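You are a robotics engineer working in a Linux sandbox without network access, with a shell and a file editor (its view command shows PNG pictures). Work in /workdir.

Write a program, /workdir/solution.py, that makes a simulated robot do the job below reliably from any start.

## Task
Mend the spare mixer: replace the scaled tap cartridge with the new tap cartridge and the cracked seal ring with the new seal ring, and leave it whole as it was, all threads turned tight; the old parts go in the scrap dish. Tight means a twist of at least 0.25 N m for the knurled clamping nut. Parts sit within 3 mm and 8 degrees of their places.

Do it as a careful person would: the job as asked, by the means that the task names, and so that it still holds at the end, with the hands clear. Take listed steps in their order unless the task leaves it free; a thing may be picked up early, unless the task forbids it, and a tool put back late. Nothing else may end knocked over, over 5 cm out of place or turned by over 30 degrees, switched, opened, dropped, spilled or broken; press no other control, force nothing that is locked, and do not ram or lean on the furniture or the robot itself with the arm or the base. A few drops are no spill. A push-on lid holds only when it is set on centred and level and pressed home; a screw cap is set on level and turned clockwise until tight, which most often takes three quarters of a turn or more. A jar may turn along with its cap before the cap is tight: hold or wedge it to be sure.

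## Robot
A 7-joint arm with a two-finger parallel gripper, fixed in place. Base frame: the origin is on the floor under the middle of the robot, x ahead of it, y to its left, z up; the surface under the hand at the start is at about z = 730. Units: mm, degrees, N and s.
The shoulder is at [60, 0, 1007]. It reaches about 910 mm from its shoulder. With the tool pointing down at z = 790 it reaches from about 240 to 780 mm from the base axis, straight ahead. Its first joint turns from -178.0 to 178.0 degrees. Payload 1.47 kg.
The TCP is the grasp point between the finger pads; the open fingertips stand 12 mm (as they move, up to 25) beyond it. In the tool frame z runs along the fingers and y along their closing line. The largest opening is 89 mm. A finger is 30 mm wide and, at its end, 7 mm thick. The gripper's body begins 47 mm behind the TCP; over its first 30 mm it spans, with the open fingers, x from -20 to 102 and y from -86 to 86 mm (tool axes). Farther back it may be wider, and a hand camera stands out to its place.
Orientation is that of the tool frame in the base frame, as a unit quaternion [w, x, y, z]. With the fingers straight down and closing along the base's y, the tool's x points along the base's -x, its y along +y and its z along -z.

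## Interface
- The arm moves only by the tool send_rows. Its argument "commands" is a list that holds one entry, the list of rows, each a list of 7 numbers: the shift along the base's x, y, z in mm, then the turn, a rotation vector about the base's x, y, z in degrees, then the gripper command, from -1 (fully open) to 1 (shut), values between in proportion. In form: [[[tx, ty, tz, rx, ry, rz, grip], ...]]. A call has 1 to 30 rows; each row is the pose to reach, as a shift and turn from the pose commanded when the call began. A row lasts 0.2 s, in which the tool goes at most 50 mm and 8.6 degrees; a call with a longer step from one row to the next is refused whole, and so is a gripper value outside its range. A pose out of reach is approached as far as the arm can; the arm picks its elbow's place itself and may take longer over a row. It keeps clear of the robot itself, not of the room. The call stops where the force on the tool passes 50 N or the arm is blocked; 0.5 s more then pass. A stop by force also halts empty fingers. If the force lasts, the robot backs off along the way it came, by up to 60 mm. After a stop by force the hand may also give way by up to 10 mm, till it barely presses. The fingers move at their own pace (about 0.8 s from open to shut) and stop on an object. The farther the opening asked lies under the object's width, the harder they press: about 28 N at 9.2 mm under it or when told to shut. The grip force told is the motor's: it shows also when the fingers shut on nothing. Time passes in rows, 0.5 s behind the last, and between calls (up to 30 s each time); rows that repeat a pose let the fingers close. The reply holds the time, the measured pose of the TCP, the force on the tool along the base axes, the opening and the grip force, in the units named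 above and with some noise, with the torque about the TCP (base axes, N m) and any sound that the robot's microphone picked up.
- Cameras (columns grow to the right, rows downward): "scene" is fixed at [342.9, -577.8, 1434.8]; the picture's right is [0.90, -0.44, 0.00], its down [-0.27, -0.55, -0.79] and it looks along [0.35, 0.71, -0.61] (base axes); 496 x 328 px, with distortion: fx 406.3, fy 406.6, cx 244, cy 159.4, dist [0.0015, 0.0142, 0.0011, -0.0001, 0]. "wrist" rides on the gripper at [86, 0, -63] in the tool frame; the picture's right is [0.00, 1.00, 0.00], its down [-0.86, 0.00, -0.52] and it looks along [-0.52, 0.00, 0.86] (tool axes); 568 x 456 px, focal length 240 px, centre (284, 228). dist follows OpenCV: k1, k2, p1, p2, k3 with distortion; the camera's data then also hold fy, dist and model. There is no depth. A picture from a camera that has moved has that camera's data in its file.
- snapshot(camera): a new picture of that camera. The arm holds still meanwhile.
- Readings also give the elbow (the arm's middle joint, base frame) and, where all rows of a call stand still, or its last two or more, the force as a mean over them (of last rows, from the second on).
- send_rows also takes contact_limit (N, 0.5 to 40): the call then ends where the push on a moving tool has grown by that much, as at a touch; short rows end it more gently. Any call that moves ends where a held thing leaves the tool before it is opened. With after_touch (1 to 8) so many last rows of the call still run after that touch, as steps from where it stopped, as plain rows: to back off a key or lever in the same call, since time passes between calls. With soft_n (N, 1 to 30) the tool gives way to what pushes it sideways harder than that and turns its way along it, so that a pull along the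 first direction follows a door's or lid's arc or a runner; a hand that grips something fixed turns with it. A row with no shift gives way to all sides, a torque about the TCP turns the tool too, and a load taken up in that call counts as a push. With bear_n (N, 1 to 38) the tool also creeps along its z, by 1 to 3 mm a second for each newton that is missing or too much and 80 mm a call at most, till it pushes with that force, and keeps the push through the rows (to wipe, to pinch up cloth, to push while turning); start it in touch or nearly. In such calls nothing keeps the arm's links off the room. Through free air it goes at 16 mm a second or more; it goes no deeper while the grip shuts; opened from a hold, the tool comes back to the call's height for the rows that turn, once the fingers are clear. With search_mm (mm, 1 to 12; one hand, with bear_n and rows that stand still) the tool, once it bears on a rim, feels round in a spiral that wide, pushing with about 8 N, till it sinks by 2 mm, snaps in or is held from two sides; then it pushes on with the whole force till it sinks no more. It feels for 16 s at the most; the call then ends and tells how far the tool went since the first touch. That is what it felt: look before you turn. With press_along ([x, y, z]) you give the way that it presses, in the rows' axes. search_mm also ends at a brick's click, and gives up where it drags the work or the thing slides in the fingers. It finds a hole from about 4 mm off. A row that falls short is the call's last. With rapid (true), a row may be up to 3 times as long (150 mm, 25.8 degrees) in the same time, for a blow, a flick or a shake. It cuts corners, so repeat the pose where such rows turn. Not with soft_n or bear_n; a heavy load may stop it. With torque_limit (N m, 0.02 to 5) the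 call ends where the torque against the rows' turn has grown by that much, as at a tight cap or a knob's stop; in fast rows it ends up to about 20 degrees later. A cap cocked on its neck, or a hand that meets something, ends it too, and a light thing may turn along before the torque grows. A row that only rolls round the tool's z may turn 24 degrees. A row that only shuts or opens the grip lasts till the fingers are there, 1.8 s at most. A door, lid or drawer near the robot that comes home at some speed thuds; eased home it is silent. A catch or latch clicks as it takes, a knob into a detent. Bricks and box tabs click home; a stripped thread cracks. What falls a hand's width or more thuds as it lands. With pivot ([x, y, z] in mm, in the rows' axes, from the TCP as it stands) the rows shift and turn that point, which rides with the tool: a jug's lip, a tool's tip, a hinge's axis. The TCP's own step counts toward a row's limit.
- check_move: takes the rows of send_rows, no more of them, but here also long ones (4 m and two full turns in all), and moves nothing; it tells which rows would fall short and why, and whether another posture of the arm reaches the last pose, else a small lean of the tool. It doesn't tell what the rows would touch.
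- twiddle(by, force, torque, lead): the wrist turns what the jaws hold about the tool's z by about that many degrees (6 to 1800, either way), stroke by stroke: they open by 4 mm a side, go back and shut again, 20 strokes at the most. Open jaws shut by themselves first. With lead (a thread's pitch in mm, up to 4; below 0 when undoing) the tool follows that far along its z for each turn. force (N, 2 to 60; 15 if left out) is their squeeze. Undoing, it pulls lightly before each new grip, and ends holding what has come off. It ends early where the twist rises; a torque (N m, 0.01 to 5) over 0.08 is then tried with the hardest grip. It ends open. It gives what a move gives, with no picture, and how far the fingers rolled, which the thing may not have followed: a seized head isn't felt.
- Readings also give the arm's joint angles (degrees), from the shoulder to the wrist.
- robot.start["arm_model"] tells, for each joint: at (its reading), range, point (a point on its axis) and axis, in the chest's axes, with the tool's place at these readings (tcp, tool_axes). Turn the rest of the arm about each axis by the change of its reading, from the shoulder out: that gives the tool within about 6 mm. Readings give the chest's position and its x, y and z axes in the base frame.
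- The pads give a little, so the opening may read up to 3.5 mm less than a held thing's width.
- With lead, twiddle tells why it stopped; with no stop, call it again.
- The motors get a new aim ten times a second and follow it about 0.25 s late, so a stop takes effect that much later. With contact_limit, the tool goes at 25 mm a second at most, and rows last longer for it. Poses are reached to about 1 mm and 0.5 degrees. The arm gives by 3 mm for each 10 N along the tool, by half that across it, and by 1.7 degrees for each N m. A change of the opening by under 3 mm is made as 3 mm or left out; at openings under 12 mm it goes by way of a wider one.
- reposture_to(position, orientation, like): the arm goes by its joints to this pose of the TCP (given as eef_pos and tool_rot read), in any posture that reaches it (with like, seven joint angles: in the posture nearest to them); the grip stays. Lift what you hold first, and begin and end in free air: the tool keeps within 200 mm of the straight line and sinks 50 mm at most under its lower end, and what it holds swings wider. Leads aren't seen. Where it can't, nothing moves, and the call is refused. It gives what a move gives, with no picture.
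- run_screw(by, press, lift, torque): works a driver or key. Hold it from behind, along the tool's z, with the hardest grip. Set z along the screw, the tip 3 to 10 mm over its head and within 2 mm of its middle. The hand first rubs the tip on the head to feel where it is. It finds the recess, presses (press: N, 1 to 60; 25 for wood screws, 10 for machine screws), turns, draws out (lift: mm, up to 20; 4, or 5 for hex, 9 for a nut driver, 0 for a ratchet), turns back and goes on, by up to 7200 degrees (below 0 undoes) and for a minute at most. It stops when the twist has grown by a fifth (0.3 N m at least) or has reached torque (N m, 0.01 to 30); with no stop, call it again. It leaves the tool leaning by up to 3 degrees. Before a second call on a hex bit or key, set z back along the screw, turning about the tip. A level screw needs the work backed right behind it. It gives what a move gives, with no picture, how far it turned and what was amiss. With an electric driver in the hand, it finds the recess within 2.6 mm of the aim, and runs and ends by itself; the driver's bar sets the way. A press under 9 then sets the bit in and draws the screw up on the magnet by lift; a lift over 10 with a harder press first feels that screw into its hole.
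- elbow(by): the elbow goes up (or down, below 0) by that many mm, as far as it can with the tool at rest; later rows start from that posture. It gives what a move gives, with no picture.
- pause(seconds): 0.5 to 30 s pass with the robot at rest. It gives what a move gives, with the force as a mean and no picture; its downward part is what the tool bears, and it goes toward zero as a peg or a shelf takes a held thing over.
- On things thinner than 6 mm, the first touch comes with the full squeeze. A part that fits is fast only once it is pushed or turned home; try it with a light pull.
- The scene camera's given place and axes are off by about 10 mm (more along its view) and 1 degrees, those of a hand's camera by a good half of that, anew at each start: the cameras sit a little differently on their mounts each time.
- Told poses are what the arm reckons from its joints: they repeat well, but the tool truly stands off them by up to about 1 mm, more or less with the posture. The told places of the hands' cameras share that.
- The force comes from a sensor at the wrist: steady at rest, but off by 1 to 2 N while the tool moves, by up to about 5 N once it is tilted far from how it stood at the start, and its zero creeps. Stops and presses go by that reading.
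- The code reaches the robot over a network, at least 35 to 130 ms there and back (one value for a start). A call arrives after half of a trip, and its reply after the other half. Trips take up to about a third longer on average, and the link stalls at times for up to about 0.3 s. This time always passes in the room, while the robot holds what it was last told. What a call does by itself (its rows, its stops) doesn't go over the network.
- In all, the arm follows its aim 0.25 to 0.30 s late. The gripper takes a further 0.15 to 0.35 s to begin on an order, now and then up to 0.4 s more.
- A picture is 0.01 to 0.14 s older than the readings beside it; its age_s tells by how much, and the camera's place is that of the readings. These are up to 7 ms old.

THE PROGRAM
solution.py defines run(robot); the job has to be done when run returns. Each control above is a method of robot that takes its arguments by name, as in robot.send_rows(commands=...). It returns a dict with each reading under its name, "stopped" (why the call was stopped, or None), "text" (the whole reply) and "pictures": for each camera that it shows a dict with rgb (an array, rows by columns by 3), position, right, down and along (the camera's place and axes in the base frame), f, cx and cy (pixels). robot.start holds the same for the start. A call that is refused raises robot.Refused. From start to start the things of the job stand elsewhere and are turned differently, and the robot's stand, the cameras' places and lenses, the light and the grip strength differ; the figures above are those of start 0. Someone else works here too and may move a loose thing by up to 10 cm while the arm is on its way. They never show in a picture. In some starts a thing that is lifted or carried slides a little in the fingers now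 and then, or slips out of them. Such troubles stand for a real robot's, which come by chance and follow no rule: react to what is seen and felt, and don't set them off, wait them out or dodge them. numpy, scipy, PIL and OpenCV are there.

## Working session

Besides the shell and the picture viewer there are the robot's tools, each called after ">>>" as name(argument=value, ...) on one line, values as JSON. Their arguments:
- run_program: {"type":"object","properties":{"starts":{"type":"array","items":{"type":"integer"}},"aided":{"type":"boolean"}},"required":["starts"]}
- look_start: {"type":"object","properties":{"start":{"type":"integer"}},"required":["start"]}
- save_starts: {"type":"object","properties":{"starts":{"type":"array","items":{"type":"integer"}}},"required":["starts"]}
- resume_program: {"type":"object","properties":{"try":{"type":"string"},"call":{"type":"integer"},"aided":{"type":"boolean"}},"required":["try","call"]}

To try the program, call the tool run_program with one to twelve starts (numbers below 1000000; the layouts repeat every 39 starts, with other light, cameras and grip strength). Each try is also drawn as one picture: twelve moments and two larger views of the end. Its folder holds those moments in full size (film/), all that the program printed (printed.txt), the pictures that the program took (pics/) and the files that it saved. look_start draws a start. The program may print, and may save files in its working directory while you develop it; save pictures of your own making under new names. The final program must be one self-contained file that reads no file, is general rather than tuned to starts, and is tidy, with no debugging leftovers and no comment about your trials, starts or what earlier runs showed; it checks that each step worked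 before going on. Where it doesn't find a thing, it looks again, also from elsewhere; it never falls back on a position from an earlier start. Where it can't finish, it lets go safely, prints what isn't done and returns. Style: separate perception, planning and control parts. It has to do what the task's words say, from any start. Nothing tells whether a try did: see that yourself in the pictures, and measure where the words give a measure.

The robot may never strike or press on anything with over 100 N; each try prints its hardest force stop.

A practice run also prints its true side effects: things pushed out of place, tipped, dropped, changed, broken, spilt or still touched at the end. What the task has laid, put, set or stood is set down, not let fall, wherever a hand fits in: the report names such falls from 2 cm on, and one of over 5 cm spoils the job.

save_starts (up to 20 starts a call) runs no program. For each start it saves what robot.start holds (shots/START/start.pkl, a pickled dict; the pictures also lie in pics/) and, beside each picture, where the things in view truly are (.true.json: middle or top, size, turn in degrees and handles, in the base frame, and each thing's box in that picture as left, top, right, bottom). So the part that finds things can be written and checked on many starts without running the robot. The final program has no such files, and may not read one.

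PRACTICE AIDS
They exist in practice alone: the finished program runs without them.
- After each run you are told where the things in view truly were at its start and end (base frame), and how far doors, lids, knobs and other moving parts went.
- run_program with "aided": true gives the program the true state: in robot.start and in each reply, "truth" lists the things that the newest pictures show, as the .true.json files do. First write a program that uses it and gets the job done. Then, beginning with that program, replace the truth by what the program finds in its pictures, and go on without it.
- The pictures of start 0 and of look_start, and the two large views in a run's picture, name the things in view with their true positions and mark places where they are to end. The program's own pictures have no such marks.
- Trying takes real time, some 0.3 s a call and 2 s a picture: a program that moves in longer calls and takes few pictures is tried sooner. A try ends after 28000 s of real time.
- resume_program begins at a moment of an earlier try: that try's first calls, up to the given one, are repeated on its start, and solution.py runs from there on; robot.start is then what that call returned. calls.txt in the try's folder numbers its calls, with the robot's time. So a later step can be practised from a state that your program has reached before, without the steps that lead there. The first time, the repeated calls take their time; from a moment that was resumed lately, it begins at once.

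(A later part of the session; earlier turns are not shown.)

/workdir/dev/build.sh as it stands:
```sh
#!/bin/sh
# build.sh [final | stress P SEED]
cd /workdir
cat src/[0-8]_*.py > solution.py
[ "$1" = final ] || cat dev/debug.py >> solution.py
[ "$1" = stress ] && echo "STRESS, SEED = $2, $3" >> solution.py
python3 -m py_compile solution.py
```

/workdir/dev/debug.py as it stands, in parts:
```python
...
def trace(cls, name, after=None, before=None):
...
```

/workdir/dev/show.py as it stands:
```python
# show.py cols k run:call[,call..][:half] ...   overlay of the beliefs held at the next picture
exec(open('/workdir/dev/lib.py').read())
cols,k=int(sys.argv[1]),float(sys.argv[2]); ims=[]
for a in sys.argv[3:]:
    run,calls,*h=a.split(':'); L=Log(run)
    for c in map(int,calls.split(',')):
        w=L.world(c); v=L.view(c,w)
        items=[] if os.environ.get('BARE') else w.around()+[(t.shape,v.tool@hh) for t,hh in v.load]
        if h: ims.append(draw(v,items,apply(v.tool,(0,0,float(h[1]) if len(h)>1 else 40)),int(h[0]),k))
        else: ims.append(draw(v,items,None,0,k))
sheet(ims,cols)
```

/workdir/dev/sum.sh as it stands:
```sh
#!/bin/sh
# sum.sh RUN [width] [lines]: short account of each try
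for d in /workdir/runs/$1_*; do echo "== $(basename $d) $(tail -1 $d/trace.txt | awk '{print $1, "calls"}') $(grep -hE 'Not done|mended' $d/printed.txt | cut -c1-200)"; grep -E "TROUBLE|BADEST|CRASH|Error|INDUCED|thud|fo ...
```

```bash
cd /workdir; dev/sum.sh 070 140 9; f(){ awk -v a=$2 -v b=$3 '$1>=a && $1<=b' runs/$1/trace.txt | sed -E 's/ +/ /g' | cut -c1-${4:-170}; echo; }; f 070_start106 95 135
```

```text
== 070_start105 297 calls The mixer is mended.
 172 INDUCED DROP ['new ring'] [617.5 58.1 876.2] w 47.9
 172 TROUBLE Lost the part slipped out of the fingers at [617.5 58.1 876.2] w 47.9
 203 INDUCED DROP ['clamping nut'] [490.3 283.2 909.7] w 0.0
 203 TROUBLE Lost the part slipped out of the fingers at [490.3 283.2 909.7] w 0.0
== 070_start106 282 calls The mixer is mended.
 81 INDUCED DROP ['clamping nut'] [564.1 233.1 837.5] w 0.0
 81 TROUBLE Lost the part slipped out of the fingers at [564.1 233.1 837.5] w 0.0
 115 INDUCED DROP ['scaled cartridge', 'cracked ring'] [ 690.9 -203.6 910.9] w 0.0
 115 TROUBLE Lost the part slipped out of the fingers at [ 690.9 -203.6 910.9] w 0.0
 192 INDUCED DROP ['new ring'] [714.7 56.8 880.4] w 36.8
 192 TROUBLE Lost the part slipped out of the fingers at [714.7 56.8 880.4] w 36.8
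== 070_start107 266 calls The mixer is mended.
 40 INDUCED DROP ['dome cover'] [465.7 -67.1 891.2] w 0.0
 40 TROUBLE Lost the part slipped out of the fingers at [465.7 -67.1 891.2] w 0.0
== 070_start108 303 calls The mixer is mended.
 134 locate new cartridge [134] 0.40 [423.6 127.2 764. ] yaw -60 tilt 0 | err [-3.4 -0.8 0. ] truth yaw 115 tilt 0 BADEST 0.2s
 134 locate new cartridge [134] 0.40 [423.7 127.2 764. ] yaw -60 tilt 0 | err [-3.3 -0.8 0. ] truth yaw 115 tilt 0 BADEST 0.2s
 161 TROUBLE Lost the part slipped out of the fingers at [725.5 -91. 877.8] w 0.0
 169 ring on new ring [167, 169] 0.15 dir 0 exp None z 19 [615.5 -92.4 845. ] yaw 0 tilt 14 | err [-125.5 -6.4 111. ] truth yaw -174 tilt 0 
 171 ring on new ring [167, 169, 171] 0.12 dir -30 exp None z 19 [617.3 -94.4 845. ] yaw -30 tilt 14 | err [-123.7 -8.4 111. ] truth yaw -17
 173 ring on new ring [167, 169, 171, 173] 0.13 dir 0 exp None z 19 [615.5 -92.4 845. ] yaw 0 tilt 14 | err [-125.5 -6.4 111. ] truth yaw -1
 179 on mixer new ring [175, 177, 179] 0.15 [613.6 -91.8 838.8] yaw -94 tilt 27 | err [-127.4 -5.8 104.8] truth yaw -174 tilt 0 bad 2.5s
== 070_start109 300 calls The mixer is mended.
 14 locate scrap dish [8, 10, 12, 14] 0.31 [ 638.8 -153. 743.7] yaw -78 tilt 0 | err [8.8 8. 0. ] truth yaw -86 tilt 0 BADEST 1.2s
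 31 INDUCED DROP ['handle'] [540.1 208.2 903.4] w 0.0
 31 TROUBLE Lost the part slipped out of the fingers at [540.1 208.2 903.4] w 0.0
 119 INDUCED DROP ['scaled cartridge', 'cracked ring'] [ 631.6 -175.5 863.4] w 0.0
 119 TROUBLE Lost the part slipped out of the fingers at [ 631.6 -175.5 863.4] w 0.0
 256 shift_aside handle
 266 INDUCED DROP ['handle'] [568.3 251.7 851.8] w 0.0
 266 TROUBLE Lost the part slipped out of the fingers at [568.3 251.7 851.8] w 0.0
 271 locate handle [271] 0.17/0.16/0.26/0.16 [651.9 248.3 743. ] yaw 68 tilt 0 | err [-70.1 -0.7 0. ] truth yaw -46 tilt 0 BADEST 3.9s
== 070_start110 366 calls The mixer is mended.
 14 locate scrap dish [8, 10, 12, 14] 0.27 [ 620.4 -271. 743.7] yaw 61 tilt 0 | err [-13.6 -24. 0. ] truth yaw -119 tilt 0 BADEST 1.3s
 152 INDUCED DROP ['new cartridge'] [710.4 64.1 915.6] w 0.0
 152 TROUBLE Lost the part slipped out of the fingers at [710.4 64.1 915.6] w 0.0
 161 on mixer new cartridge [157, 159, 161] -0.20 [655.6 97.4 857. ] yaw -117 tilt 12 | err [-100.4 35.4 109. ] truth yaw -91 tilt 90 bad 13
 167 shift_aside new cartridge
 182 shift_aside new cartridge
 191 INDUCED DROP ['new cartridge'] [463. 242.9 853.6] w 0.0
 191 TROUBLE Lost the part slipped out of the fingers at [463. 242.9 853.6] w 0.0
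 203 shift_aside new cartridge
== 070_start111 321 calls The mixer is mended.
 15 locate scrap dish [9, 11, 13, 15] 0.39 [ 603.1 -175.2 743.8] yaw 81 tilt 0 | err [8.1 1.8 0. ] truth yaw -98 tilt 0 BADEST 1.3s
 93 INDUCED DROP ['clamping nut'] [664.9 60. 881.5] w 46.7
 93 TROUBLE Lost the part slipped out of the fingers at [664.9 60. 881.5] w 46.7
 103 on mixer clamping nut [99, 101, 103] 0.55 [665.3 59.8 857. ] yaw 63 tilt 1 | err [ 0.3 1.8 -0. ] truth yaw 179 tilt 0 2.9s
 166 shift_aside new cartridge
 203 TROUBLE Trouble the fingers did not get hold of the new ring at [683.7 183.4 783.7] w 21.6
== 070_start112 292 calls The mixer is mended.
 14 locate new cartridge [8, 10, 12, 14] 0.42/0.17 [741.6 64.8 764. ] yaw -17 tilt 0 | err [-1.4 -3.2 0. ] truth yaw 166 tilt 0 BADEST 5.5s
 41 INDUCED DROP ['dome cover'] [514.9 231.8 821.5] w 0.0
 41 TROUBLE Lost the part slipped out of the fingers at [514.9 231.8 821.5] w 0.0
 89 INDUCED DROP ['clamping nut'] [664.9 106.3 893.6] w 23.9
 89 TROUBLE Lost the part slipped out of the fingers at [664.9 106.3 893.6] w 23.9
 99 on mixer clamping nut [95, 97, 99] 0.54 [664.5 107.3 857.2] yaw 49 tilt 1 | err [-0.5 -0.7 0.2] truth yaw 178 tilt 0 3.0s
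 163 locate new cartridge [163] 0.50 [742.4 64.7 764. ] yaw -10 tilt 0 | err [-0.6 -3.3 0. ] truth yaw 166 tilt 0 BADEST 0.2s
 163 locate new cartridge [163] 0.50 [742.4 64.7 764. ] yaw -11 tilt 0 | err [-0.6 -3.3 0. ] truth yaw 166 tilt 0 BADEST 0.2s
== 070_start113 292 calls The mixer is mended.
 23 INDUCED DROP ['handle'] [665.2 -42. 905. ] w 43.7
 23 TROUBLE Lost the part slipped out of the fingers at [665.2 -42. 905. ] w 43.7
 33 on mixer handle [29, 31, 33] 0.53 [665.5 -80.8 889.2] yaw -89 tilt 0 | err [0.5 0.2 0.2] truth yaw -90 tilt 0 7.9s
 33 locate handle [29, 31, 33] 0.15/0.20/0.33/0.17 [ 610.3 -216.1 746. ] yaw -87 tilt 90 | err [ -54.7 -135.1 -143. ] truth yaw -90 tilt 0 B
 171 TROUBLE Trouble the fingers did not get hold of the new ring at [746.6 37.6 783.5] w 22.1
== 070_start114 283 calls The mixer is mended.
 92 INDUCED DROP ['cracked ring'] [614.7 7.5 869.3] w 39.2
 92 TROUBLE Lost the part slipped out of the fingers at [614.7 7.5 869.3] w 39.2
 96 held w 47.2 [715. 58. 856.7] lean 0 j7 7/5
 99 * send_rows {'contact_limit': 2} [722.7 57.8 884.8] F [0.3 0.2 1.5] w 47.2 j 1 6 7 stopped in row 9: touch
 101 take_out_old_parts
 101 found_on_cartridge cracked ring scaled cartridge
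 105 ring seated False [('cra', array([719., 57., 854.]), 31)]
 105 ring on cracked ring [103, 105] 0.41 dir -20 exp -1 z 28 [718.8 56.4 853.5] yaw -20 tilt 33 | err [-0.2 -0.6 -0.5] truth yaw -98 tilt 31
 105 grasp scaled cartridge
 109 held w 9.2 [714.9 58.2 898.6] lean 0 j7 6/5
 110 * send_rows {'contact_limit': 8} [715. 58.1 899.7] F [-0.1 0.2 -0.1] w 9.2 j 2 4 6 stopped in row 4: touch
 112 take_out_old_parts
 112 put
 115 INDUCED DROP ['scaled cartridge', 'cracked ring'] [ 690.9 -203.6 910.9] w 0.0
 115 TROUBLE Lost the part slipped out of the fingers at [ 690.9 -203.6 910.9] w 0.0
 115 let_go
 118 take_out_old_parts
 120 locate scaled cartridge [120] 0.36/0.27 [ 692. -204.5 768. ] yaw 54 tilt 0 | err [ 1. -2.5 -0. ] truth yaw 169 tilt 0 2.7s
 126 confirmed True 0.44/0.19/0.43 [ 690.8 -204.2 768. ] yaw -11 tilt 0 | err [-0.2 -2.2 -0. ] truth yaw 169 tilt 0
 126 found_on_cartridge cracked ring scaled cartridge
 130 locate scaled cartridge [128, 130] 0.36/0.35 [ 691.1 -204.2 768. ] yaw -12 tilt 0 | err [ 0.1 -2.2 -0. ] truth yaw 169 tilt 0 1.9s
 130 ring on cracked ring [128, 130] 0.49 dir -100 exp None z 27 [ 691. -205.6 764.5] yaw -100 tilt 33 | err [-0. 0.4 0.5] truth yaw 168 tilt 33
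 130 take_off scaled cartridge
 130 scrap_old_parts
 130 lead_down cracked ring scaled cartridge
 130 grasp cracked ring
 134 held w 47.2 [ 689.9 -214.1 777. ] lean 33 j7 59/60
```

```bash
cd /workdir && f(){ awk -v a=$2 -v b=$3 '$1>=a && $1<=b' runs/$1/trace.txt | sed -E 's/ +/ /g' | cut -c1-${4:-170}; echo; }; f 070_start111 196 216; f 070_start113 164 186; grep -c "did not get hold" runs/06[05]*/trace.txt runs/070*/trace.txt | grep -v ":0"
```

```text
 197 fit_ring
 197 take new ring
 197 transfer w 5.6 lean 18 roll -46 0.2s
 200 locate new ring [200] 0.58 [675.8 205.8 734. ] yaw -2 tilt 0 | err [-0.2 1.8 -0. ] truth yaw -155 tilt 0 0.1s
 200 grasp new ring
 202 * send_rows {'contact_limit': 5} [689.6 189.2 761.8] F [-0.3 0.2 1. ] w 21.6 j -0 18 -30 stopped in row 9: touch
 203 TROUBLE Trouble the fingers did not get hold of the new ring at [683.7 183.4 783.7] w 21.6
 203 fit_ring
 205 locate new ring [205] 0.00/0.53 [731.6 180.3 734. ] yaw -0 tilt 0 | err [0.6 2.3 0. ] truth yaw -154 tilt 0 0.3s
 211 confirmed True 0.59/0.59 [731.2 180.4 734. ] yaw 0 tilt 0 | err [ 0.2 2.4 -0. ] truth yaw -154 tilt 0
 211 take new ring
 211 transfer w 5.6 lean 18 roll 63 0.1s
 213 locate new ring [213] 0.53 [731.1 180.8 734. ] yaw 0 tilt 0 | err [ 0.1 2.8 -0. ] truth yaw -154 tilt 0 0.1s
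 213 grasp new ring
 216 held w 6.5 [720.1 164. 758.7] lean 18 j7 55/63

 166 locate new ring [166] 0.57 [724.5 33.3 734. ] yaw -3 tilt 0 | err [0.5 0.3 0. ] truth yaw -30 tilt 0 0.1s
 166 grasp new ring
 171 TROUBLE Trouble the fingers did not get hold of the new ring at [746.6 37.6 783.5] w 22.1
 171 fit_ring
 173 locate new ring [173] -0.00/0.50 [709.5 110.9 734. ] yaw 0 tilt 0 | err [ 0.5 -0.1 -0. ] truth yaw -33 tilt 0 0.3s
 179 confirmed True 0.58/0.58 [709.6 111.1 734. ] yaw 0 tilt 0 | err [0.6 0.1 0. ] truth yaw -33 tilt 0
 179 take new ring
 179 transfer w 5.6 lean 18 roll 31 0.1s
 181 locate new ring [181] 0.60 [709.9 111.4 734. ] yaw -1 tilt 0 | err [0.9 0.4 0. ] truth yaw -33 tilt 0 0.1s
 181 grasp new ring
 184 held w 6.0 [701.3 92.2 758.7] lean 18 j7 36/31
 185 set_on

runs/060_start84/trace.txt:1
runs/065_start100/trace.txt:1
runs/070_start111/trace.txt:1
runs/070_start113/trace.txt:1
```

```bash
cd /workdir && cat > dev/sum2.sh <<'E'
#!/bin/sh
# sum2.sh RUN : one line for each try, with the odd events counted
for d in /workdir/runs/$1_*; do echo "$(basename $d) $(tail -1 $d/trace.txt | awk '{print $1}')c drops $(grep -c 'TROUBLE Lost the part slipped' $d/trace.txt) unconf $(grep -c 'confirmed False' $d/trace.txt) shove $(grep -c ' shoving' $d/trace.txt) $(grep -hE 'Not done|CRASH' $d/printed.txt | cut -c1-110)"; grep -E "TROUBLE|CRASH|force on the tool passed|blocked|heard.*crack|contact_limit.: 25.*touch" $d/trace.txt | grep -v "slipped out" | sed -E 's/ +/ /g' | cut -c1-130 | head -${2:-4}; done
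E
chmod +x dev/sum2.sh; dev/build.sh stress 0.12 11
```

```text
(no output)
```

>>> run_program(starts=[115,116,117,118,119,120,121,122,123,124,125,126], aided=true)

```text
start 115: the program ran to its end; ended at 910 s after 369 calls; force stops 0; side effects: none; picture: runs/071_start115/film.png
truly, at the start (base frame, mm): new tap cartridge middle [426.0, 39.0, 764.0], turned 84.0 degrees; new seal ring middle [755.0, 250.0, 734.0], turned 49.0 degrees; dome cover middle [665.0, 58.0, 854.0], turned -90.0 degrees; tap handle middle [665.0, 19.0, 889.0], turned -90.0 degrees; scrap dish top [547.0, -201.0, 734.0], turned -129.0 degrees; scrap dish middle [547.0, -201.0, 744.0], turned -129.0 degrees
truly, at the end (base frame, mm): dome cover middle [665.0, 58.0, 854.0], turned -90.0 degrees; tap handle middle [665.0, 19.0, 889.0], turned -90.0 degrees; scaled tap cartridge middle [537.0, -213.0, 768.0], turned -129.0 degrees; cracked seal ring middle [537.0, -213.0, 738.0], turned -124.0 degrees; scrap dish top [547.0, -201.0, 734.0], turned -129.0 degrees; tap leaflet middle [886.0, -58.0, 863.0], turned -95.0 degrees; scrap dish middle [547.0, -201.0, 744.0], turned -129.0 degrees
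The mixer is mended.

start 116: the program ran to its end; ended at 978 s after 316 calls; force stops 0; side effects: none; picture: runs/071_start116/film.png
truly, at the start (base frame, mm): new tap cartridge middle [619.0, 362.0, 764.0], turned 44.0 degrees; new seal ring middle [779.0, 199.0, 734.0], turned 107.0 degrees; dome cover middle [665.0, 108.0, 854.0], turned -90.0 degrees; tap handle middle [665.0, 69.0, 889.0], turned -90.0 degrees; scrap dish top [561.0, -76.0, 734.0], turned -96.0 degrees
truly, at the end (base frame, mm): new tap cartridge middle [664.0, 108.0, 856.0], turned -91.0 degrees; dome cover middle [665.0, 108.0, 854.0], turned -89.0 degrees; tap handle middle [605.0, 70.0, 743.0], turned -112.0 degrees; scaled tap cartridge middle [560.0, -90.0, 768.0], turned 172.0 degrees; cracked seal ring middle [560.0, -91.0, 738.0], turned 171.0 degrees; scrap dish top [561.0, -76.0, 734.0], turned -96.0 degrees; scrap dish middle [561.0, -76.0, 744.0], turned -96.0 degrees; tap leaflet middle [924.0, 78.0, 863.0], turned -90.0 degrees
Not done: press the handle on (the hand can't get at the handle); see that the old parts are in the scrap dish; see that the mixer is whole

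start 117: the program ran to its end; ended at 932 s after 369 calls; force stops 0; side effects: none; picture: runs/071_start117/film.png
truly, at the start (base frame, mm): new tap cartridge middle [674.0, 258.0, 764.0], turned 98.0 degrees; new seal ring middle [471.0, 36.0, 734.0], turned 53.0 degrees; dome cover middle [665.0, 58.0, 854.0], turned -90.0 degrees; tap handle middle [665.0, 19.0, 889.0], turned -90.0 degrees; scrap dish top [706.0, -168.0, 734.0], turned -92.0 degrees
truly, at the end (base frame, mm): dome cover middle [665.0, 58.0, 854.0], turned -90.0 degrees; tap handle middle [665.0, 19.0, 889.0], turned -90.0 degrees; scaled tap cartridge middle [729.0, -123.0, 768.0], turned -93.0 degrees; cracked seal ring middle [701.0, -172.0, 738.0], turned -153.0 degrees; scrap dish top [706.0, -168.0, 734.0], turned -92.0 degrees; tap leaflet middle [921.0, 2.0, 863.0], turned -87.0 degrees; scrap dish middle [706.0, -168.0, 744.0], turned -92.0 degrees
The mixer is mended.

start 118: the program ran to its end; ended at 795 s after 294 calls; force stops 0; side effects: none; picture: runs/071_start118/film.png
truly, at the start (base frame, mm): new tap cartridge middle [714.0, 239.0, 764.0], turned -175.0 degrees; new seal ring middle [506.0, 96.0, 734.0], turned 70.0 degrees; dome cover middle [615.0, 8.0, 854.0], turned -90.0 degrees; tap handle middle [615.0, -31.0, 889.0], turned -90.0 degrees; scrap dish top [632.0, -182.0, 734.0], turned -67.0 degrees
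truly, at the end (base frame, mm): new tap cartridge middle [614.0, 8.0, 856.0], turned -90.0 degrees; new seal ring middle [572.0, 17.0, 734.0], turned 7.0 degrees; knurled clamping nut middle [690.0, 132.0, 742.0], turned 116.0 degrees; dome cover middle [590.0, 182.0, 750.0], turned -60.0 degrees; tap handle middle [431.0, -62.0, 743.0], turned -150.0 degrees; scaled tap cartridge middle [628.0, -232.0, 771.0], turned -164.0 degrees; cracked seal ring middle [643.0, -188.0, 738.0], turned -80.0 degrees; scrap dish top [637.0, -175.0, 734.0], turned -66.0 degrees; scrap dish middle [637.0, -175.0, 744.0], turned -66.0 degrees; tap leaflet middle [862.0, -129.0, 863.0], turned -88.0 degrees
Not done: fit the new ring (the hand can't get at the new ring); screw the clamping nut tight; press the dome cover on; press the handle on; see that the old parts are in the scrap dish; see that the mixer is whole

start 119: the program ran to its end; ended at 796 s after 333 calls; force stops 0; side effects: none; picture: runs/071_start119/film.png
truly, at the start (base frame, mm): new tap cartridge middle [726.0, 219.0, 764.0], turned -176.0 degrees; new seal ring middle [470.0, 222.0, 734.0], turned -30.0 degrees; dome cover middle [615.0, 57.0, 854.0], turned -90.0 degrees; tap handle middle [615.0, 18.0, 889.0], turned -90.0 degrees; scrap dish top [630.0, -181.0, 734.0], turned -123.0 degrees; scrap dish middle [630.0, -181.0, 744.0], turned -123.0 degrees
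truly, at the end (base frame, mm): dome cover middle [615.0, 58.0, 854.0], turned -141.0 degrees; tap handle middle [616.0, 19.0, 889.0], turned -89.0 degrees; scaled tap cartridge middle [621.0, -189.0, 768.0], turned 176.0 degrees; cracked seal ring middle [621.0, -191.0, 738.0], turned 175.0 degrees; scrap dish top [630.0, -181.0, 734.0], turned -123.0 degrees; tap leaflet middle [874.0, 27.0, 863.0], turned -90.0 degrees; scrap dish middle [630.0, -181.0, 744.0], turned -123.0 degrees
The mixer is mended.

start 120: the program ran to its end; ended at 987 s after 387 calls; force stops 0; side effects: none; picture: runs/071_start120/film.png
truly, at the start (base frame, mm): new tap cartridge middle [673.0, -97.0, 764.0], turned 35.0 degrees; new seal ring middle [739.0, 206.0, 734.0], turned 57.0 degrees; dome cover middle [615.0, 8.0, 854.0], turned -90.0 degrees; tap handle middle [615.0, -31.0, 889.0], turned -90.0 degrees; scrap dish top [521.0, -218.0, 734.0], turned -65.0 degrees
truly, at the end (base frame, mm): dome cover middle [615.0, 8.0, 854.0], turned -89.0 degrees; tap handle middle [614.0, -31.0, 889.0], turned -91.0 degrees; scaled tap cartridge middle [529.0, -230.0, 768.0], turned 144.0 degrees; cracked seal ring middle [529.0, -229.0, 738.0], turned 140.0 degrees; scrap dish top [521.0, -218.0, 734.0], turned -65.0 degrees; tap leaflet middle [860.0, -64.0, 863.0], turned -86.0 degrees; scrap dish middle [521.0, -218.0, 744.0], turned -65.0 degrees
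The mixer is mended.

start 121: the program ran to its end; ended at 754 s after 296 calls; force stops 0; side effects: none; picture: runs/071_start121/film.png
truly, at the start (base frame, mm): new tap cartridge middle [520.0, 18.0, 764.0], turned 2.0 degrees; new seal ring middle [674.0, 190.0, 734.0], turned 96.0 degrees; dome cover middle [715.0, 58.0, 854.0], turned -90.0 degrees; tap handle middle [715.0, 19.0, 889.0], turned -90.0 degrees; scrap dish top [673.0, -128.0, 734.0], turned -66.0 degrees
truly, at the end (base frame, mm): dome cover middle [715.0, 58.0, 854.0], turned -90.0 degrees; tap handle middle [715.0, 19.0, 889.0], turned -89.0 degrees; scaled tap cartridge middle [672.0, -146.0, 768.0], turned 147.0 degrees; cracked seal ring middle [672.0, -147.0, 738.0], turned 147.0 degrees; scrap dish top [673.0, -128.0, 734.0], turned -66.0 degrees; tap leaflet middle [936.0, 102.0, 863.0], turned -95.0 degrees; scrap dish middle [673.0, -128.0, 744.0], turned -66.0 degrees
The mixer is mended.

start 122: the program ran to its end; ended at 748 s after 306 calls; force stops 0; side effects: none; picture: runs/071_start122/film.png
truly, at the start (base frame, mm): new tap cartridge middle [742.0, 158.0, 764.0], turned -40.0 degrees; new seal ring middle [479.0, 154.0, 734.0], turned -160.0 degrees; dome cover middle [715.0, 57.0, 854.0], turned -90.0 degrees; tap handle middle [715.0, 18.0, 889.0], turned -90.0 degrees; scrap dish top [702.0, -300.0, 734.0], turned -83.0 degrees
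truly, at the end (base frame, mm): dome cover middle [715.0, 58.0, 854.0], turned -87.0 degrees; tap handle middle [715.0, 19.0, 889.0], turned -90.0 degrees; scaled tap cartridge middle [704.0, -299.0, 768.0], turned 127.0 degrees; cracked seal ring middle [703.0, -300.0, 738.0], turned 129.0 degrees; scrap dish top [703.0, -300.0, 734.0], turned -83.0 degrees; tap leaflet middle [974.0, 9.0, 863.0], turned -89.0 degrees; scrap dish middle [703.0, -300.0, 744.0], turned -83.0 degrees
The mixer is mended.

start 123: the program ran to its end; ended at 1134 s after 484 calls; force stops 0; side effects: none; picture: runs/071_start123/film.png
truly, at the start (base frame, mm): new tap cartridge middle [357.0, -355.0, 764.0], turned 110.0 degrees; new seal ring middle [433.0, -589.0, 734.0], turned 129.0 degrees; dome cover middle [440.0, -500.0, 854.0], turned -135.0 degrees; tap handle middle [412.0, -528.0, 889.0], turned -135.0 degrees; scrap dish top [251.0, -622.0, 734.0], turned -107.0 degrees
truly, at the end (base frame, mm): new tap cartridge middle [439.0, -500.0, 856.0], turned -138.0 degrees; new seal ring middle [433.0, -589.0, 734.0], turned 129.0 degrees; knurled clamping nut middle [439.0, -251.0, 742.0], turned -9.0 degrees; dome cover middle [290.0, -451.0, 750.0], turned -150.0 degrees; tap handle middle [546.0, -375.0, 743.0], turned -33.0 degrees; scaled tap cartridge middle [237.0, -635.0, 768.0], turned 74.0 degrees; cracked seal ring middle [237.0, -634.0, 738.0], turned 76.0 degrees; scrap dish top [251.0, -622.0, 734.0], turned -107.0 degrees; tap leaflet middle [536.0, -709.0, 863.0], turned -135.0 degrees; scrap dish middle [251.0, -622.0, 744.0], turned -107.0 degrees
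Not done: fit the new ring (the fingers did not get hold of the new ring); screw the clamping nut tight; press the dome cover on; press the handle on; see that the old parts are in the scrap dish; see that the mixer is whole

start 124: the program ran to its end; ended at 700 s after 278 calls; force stops 0; side effects: none; picture: runs/071_start124/film.png
truly, at the start (base frame, mm): new tap cartridge middle [516.0, 390.0, 764.0], turned -7.0 degrees; new seal ring middle [539.0, 132.0, 734.0], turned 90.0 degrees; dome cover middle [665.0, 107.0, 854.0], turned -90.0 degrees; tap handle middle [665.0, 68.0, 889.0], turned -90.0 degrees; scrap dish top [660.0, -136.0, 734.0], turned -62.0 degrees; scrap dish middle [660.0, -136.0, 744.0], turned -62.0 degrees
truly, at the end (base frame, mm): dome cover middle [665.0, 108.0, 854.0], turned -92.0 degrees; tap handle middle [665.0, 68.0, 889.0], turned -90.0 degrees; scaled tap cartridge middle [666.0, -146.0, 768.0], turned 148.0 degrees; cracked seal ring middle [666.0, -146.0, 738.0], turned 147.0 degrees; scrap dish top [660.0, -136.0, 734.0], turned -62.0 degrees; tap leaflet middle [822.0, 196.0, 863.0], turned -90.0 degrees; scrap dish middle [660.0, -136.0, 744.0], turned -62.0 degrees
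The mixer is mended.

start 125: the program ran to its end; ended at 1193 s after 430 calls; force stops 0; side effects: tap dome on the floor; picture: runs/071_start125/film.png
truly, at the start (base frame, mm): new tap cartridge middle [746.0, 312.0, 764.0], turned -19.0 degrees; new seal ring middle [412.0, 171.0, 734.0], turned 35.0 degrees; dome cover middle [615.0, 108.0, 854.0], turned -90.0 degrees; tap handle middle [615.0, 69.0, 889.0], turned -90.0 degrees; scrap dish top [549.0, -189.0, 734.0], turned -65.0 degrees; scrap dish middle [549.0, -189.0, 744.0], turned -65.0 degrees
truly, at the end (base frame, mm): new tap cartridge middle [614.0, 108.0, 856.0], turned -88.0 degrees; new seal ring middle [614.0, 108.0, 836.0], turned 91.0 degrees; knurled clamping nut middle [615.0, 108.0, 852.0], turned 8.0 degrees; tap handle middle [428.0, 34.0, 743.0], turned -146.0 degrees; scaled tap cartridge middle [549.0, -156.0, 768.0], turned -178.0 degrees; cracked seal ring middle [557.0, -201.0, 738.0], turned -17.0 degrees; tap leaflet middle [820.0, 4.0, 863.0], turned -101.0 degrees; scrap dish middle [549.0, -189.0, 744.0], turned -65.0 degrees
Not done: press the dome cover on (the hand can't get at the dome cover); press the handle on; see that the old parts are in the scrap dish; see that the mixer is whole

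start 126: the program ran to its end; ended at 961 s after 383 calls; force stops 0; side effects: none; picture: runs/071_start126/film.png
truly, at the start (base frame, mm): new tap cartridge middle [772.0, 412.0, 764.0], turned -4.0 degrees; new seal ring middle [647.0, 351.0, 734.0], turned 38.0 degrees; dome cover middle [665.0, 158.0, 854.0], turned -90.0 degrees; tap handle middle [665.0, 119.0, 889.0], turned -90.0 degrees; scrap dish top [642.0, -55.0, 734.0], turned -109.0 degrees
truly, at the end (base frame, mm): dome cover middle [665.0, 158.0, 854.0], turned 168.0 degrees; tap handle middle [665.0, 119.0, 889.0], turned -90.0 degrees; scaled tap cartridge middle [633.0, -81.0, 768.0], turned 162.0 degrees; cracked seal ring middle [632.0, -82.0, 738.0], turned 159.0 degrees; scrap dish top [642.0, -55.0, 734.0], turned -109.0 degrees; tap leaflet middle [895.0, 30.0, 863.0], turned -94.0 degrees; scrap dish middle [642.0, -55.0, 744.0], turned -109.0 degrees
The mixer is mended.
```

```bash
cd /workdir; dev/sum2.sh 071
```

```text
071_start115 369c drops 3 unconf 0 shove 0 
071_start116 316c drops 2 unconf 0 shove 7 Not done: press the handle on (the hand can't get at the handle); see that the old parts are in the scrap dish
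 263 TROUBLE Trouble the hand can't get at the handle at [665.1 108. 899.1] w 71.7
 271 TROUBLE Trouble the hand can't get at the handle at [603.3 80.1 925. ] w 71.7
 280 TROUBLE Trouble the hand can't get at the handle at [603.3 79.7 924.8] w 71.7
 289 TROUBLE Trouble the hand can't get at the handle at [603.6 80.3 924.7] w 71.7
071_start117 369c drops 4 unconf 0 shove 0 
071_start118 294c drops 2 unconf 0 shove 6 Not done: fit the new ring (the hand can't get at the new ring); screw the clamping nut tight; press the dome 
 164 TROUBLE Trouble the fingers did not get hold of the cracked ring at [479.1 193.2 783.2] w 21.5
 244 TROUBLE Trouble the hand can't get at the new ring at [574.7 12.2 929.5] w 22.0
 254 TROUBLE Trouble the hand can't get at the new ring at [574.5 12.1 928.9] w 22.0
 264 TROUBLE Trouble the hand can't get at the new ring at [574.7 11.8 929.4] w 22.0
071_start119 333c drops 4 unconf 0 shove 0 
071_start120 387c drops 5 unconf 0 shove 0 
071_start121 296c drops 2 unconf 0 shove 0 
071_start122 306c drops 2 unconf 0 shove 0 
071_start123 484c drops 3 unconf 0 shove 0 Not done: fit the new ring (the fingers did not get hold of the new ring); screw the clamping nut tight; press
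 191 TROUBLE Trouble the fingers did not get hold of the new ring at [ 451.7 -599.6 783.2] w 21.7
 205 TROUBLE Trouble the fingers did not get hold of the new ring at [ 452.5 -598.7 782.9] w 21.7
 268 TROUBLE Trouble the new ring is nowhere to be seen at [ 636.8 -157.4 904.2] w 21.7
 287 TROUBLE Trouble the fingers did not get hold of the new ring at [ 452.4 -598.3 784.4] w 21.7
071_start124 278c drops 1 unconf 0 shove 0 
071_start125 430c drops 5 unconf 0 shove 7 Not done: press the dome cover on (the hand can't get at the dome cover); press the handle on; see that the ol
 376 TROUBLE Trouble the hand can't get at the dome cover at [615.7 107.5 897. ] w 64.1
 385 TROUBLE Trouble the hand can't get at the dome cover at [650. 115.5 933.3] w 64.1
 394 TROUBLE Trouble the hand can't get at the dome cover at [639.9 86.9 928.9] w 64.1
 403 TROUBLE Trouble the hand can't get at the dome cover at [640.7 87.8 928.7] w 64.1
071_start126 383c drops 4 unconf 0 shove 0 
 337 TROUBLE Trouble the fingers did not get hold of the dome cover at [534.3 326.8 803.6] w 71.7
```

```bash
cd /workdir && f(){ awk -v a=$2 -v b=$3 '$1>=a && $1<=b' runs/$1/trace.txt | sed -E 's/ +/ /g' | cut -c1-${4:-170}; echo; }; f 071_start123 180 206; f 060_start84 156 172; python3 dev/show.py 2 4 071_start123:186,200:70:80
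```

```text
 180 hold kept 0.30 [ 437.6 -501.2 897.6] yaw -135 tilt 0 | err [-0.4 -1.2 0.6] truth yaw -138 tilt 0
 180 lower_onto
 182 lowered True [ 0.7 -0.2 0.9]
 184 fit_ring
 184 take new ring
 184 transfer None 0.1s
 184 shift_aside new ring
 184 take new ring
 184 transfer w 5.6 lean 18 roll -88 0.3s
 186 * elbow {'by': 200} [ 437.7 -501.5 926.8] F [0.3 0.7 0. ] w 21.7 j -66 18 -47 out of reach, approached as far as the arm can: row 1
 188 locate new ring [188] 0.51 [ 429.7 -591.7 734. ] yaw -1 tilt 0 | err [-3.3 -2.7 -0. ] truth yaw 129 tilt 0 BADEST 0.1s
 188 grasp new ring
 190 * send_rows {'contact_limit': 5} [ 446.5 -604.8 761.6] F [0.1 1. 0.7] w 21.7 j -58 12 -85 stopped in row 9: touch
 191 TROUBLE Trouble the fingers did not get hold of the new ring at [ 451.7 -599.6 783.2] w 21.7
 191 fit_ring
 194 locate new ring [194] 0.48 [ 431.2 -590.6 734. ] yaw 0 tilt 0 | err [-1.8 -1.6 0. ] truth yaw 129 tilt 0 0.1s
 200 confirmed True 0.51/0.52 [ 431.2 -590.9 734. ] yaw 0 tilt 0 | err [-1.8 -1.9 0. ] truth yaw 129 tilt 0
 200 take new ring
 200 transfer None 0.1s
 200 shift_aside new ring
 200 take new ring
 200 transfer w 5.6 lean 18 roll -88 0.3s
 202 locate new ring [202] 0.53 [ 430.3 -591.8 734. ] yaw 0 tilt 0 | err [-2.7 -2.8 0. ] truth yaw 129 tilt 0 BADEST 0.1s
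 202 grasp new ring
 205 TROUBLE Trouble the fingers did not get hold of the new ring at [ 452.5 -598.7 782.9] w 21.7
 205 fit_ring

 156 fit_ring
 156 take new ring
 156 transfer None 0.2s
 156 shift_aside new ring
 156 take new ring
 156 transfer w 5.6 lean 18 roll -88 0.3s
 159 locate new ring [159] 0.52 [ 433. -590.2 734. ] yaw -1 tilt 0 | err [-0. -1.2 -0. ] truth yaw 129 tilt 0 0.1s
 159 grasp new ring
 162 held w 5.2 [ 448.6 -604.6 759.6] lean 18 j7 -89/-88
 163 put
 166 hold kept 0.30 [ 364.3 -351.1 814.1] yaw 151 tilt 0 | err [ 0.3 -1.1 0.1] truth yaw 58 tilt 1
 169 * send_rows {'contact_limit': 3} [ 355.2 -370. 759.6] F [0.5 0.2 0.1] w 5.2 j -43 -6 -17 stopped in row 14: touch
 172 locate new ring [172] 0.43 [ 364.7 -351.4 734. ] yaw 150 tilt 0 | err [-0.3 -1.4 -0. ] truth yaw 57 tilt 0 0.1s
 172 take new ring
 172 transfer w 5.6 lean 18 roll -103 0.1s
Traceback (most recent call last):
  File "/workdir/dev/show.py", line 7, in <module>
    w=L.world(c); v=L.view(c,w)
  File "<string>", line 13, in world
KeyError: 186
```

View /workdir/tmp/m.png

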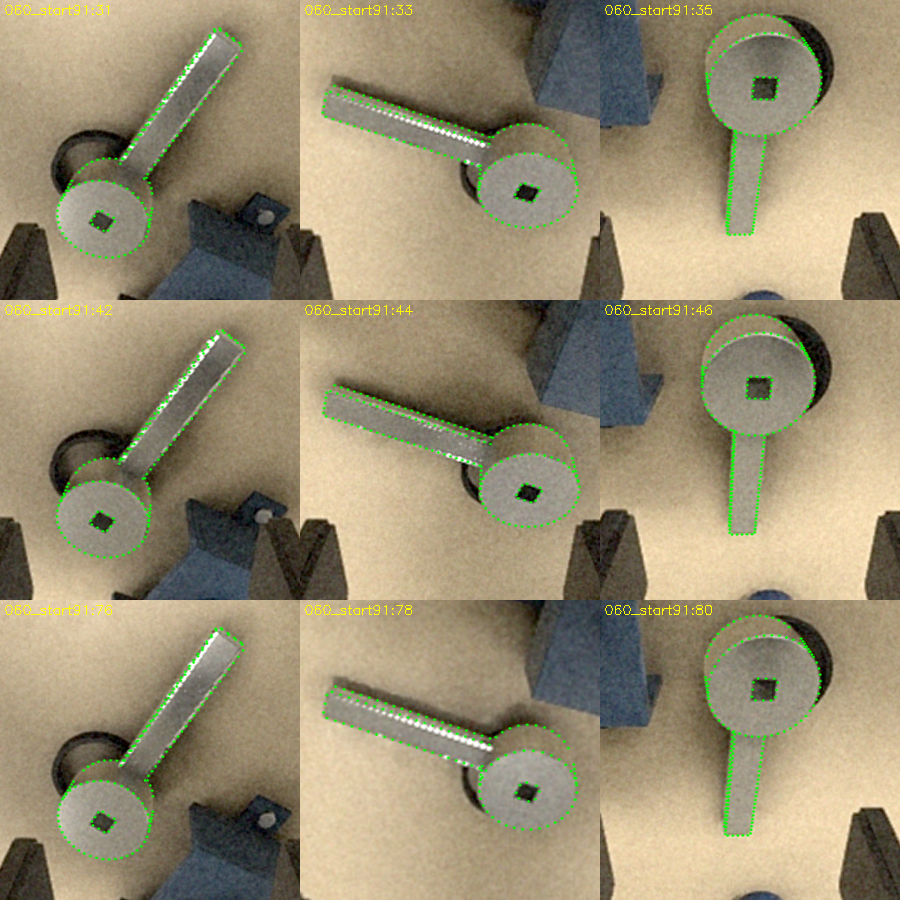

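```bash
cd /workdir; wc -l src/*.py; ls runs | tail -15; cat dev/build.sh; cat dev/sum2.sh
```

```text
    19 src/0_head.py
   244 src/1_geometry.py
   354 src/2_shapes.py
   534 src/3_perception.py
   464 src/4_planning.py
   129 src/5_control.py
   475 src/6_skills.py
   312 src/7_job.py
  2531 total
070_start112
070_start113
070_start114
071_start115
071_start116
071_start117
071_start118
071_start119
071_start120
071_start121
071_start122
071_start123
071_start124
071_start125
071_start126
#!/bin/sh
# build.sh [final | stress P SEED]
cd /workdir
cat src/[0-8]_*.py > solution.py
[ "$1" = final ] || cat dev/debug.py >> solution.py
[ "$1" = stress ] && echo "STRESS, SEED = $2, $3" >> solution.py
python3 -m py_compile solution.py
#!/bin/sh
# sum2.sh RUN : one line for each try, with the odd events counted
for d in /workdir/runs/$1_*; do echo "$(basename $d) $(tail -1 $d/trace.txt | awk '{print $1}')c drops $(grep -c 'TROUBLE Lost the part slipped' $d/trace.txt) unconf $(grep -c 'confirmed False' $d/trace.txt) shove $(grep -c ' shoving' $d/trace.txt) $(grep -hE 'Not done|CRASH' $d/printed.txt | cut -c1-110)"; grep -E "TROUBLE|CRASH|force on the tool passed|blocked|heard.*crack|contact_limit.: 25.*touch" $d/trace.txt | grep -v "slipped out" | sed -E 's/ +/ /g' | cut -c1-130 | head -${2:-4}; done
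```

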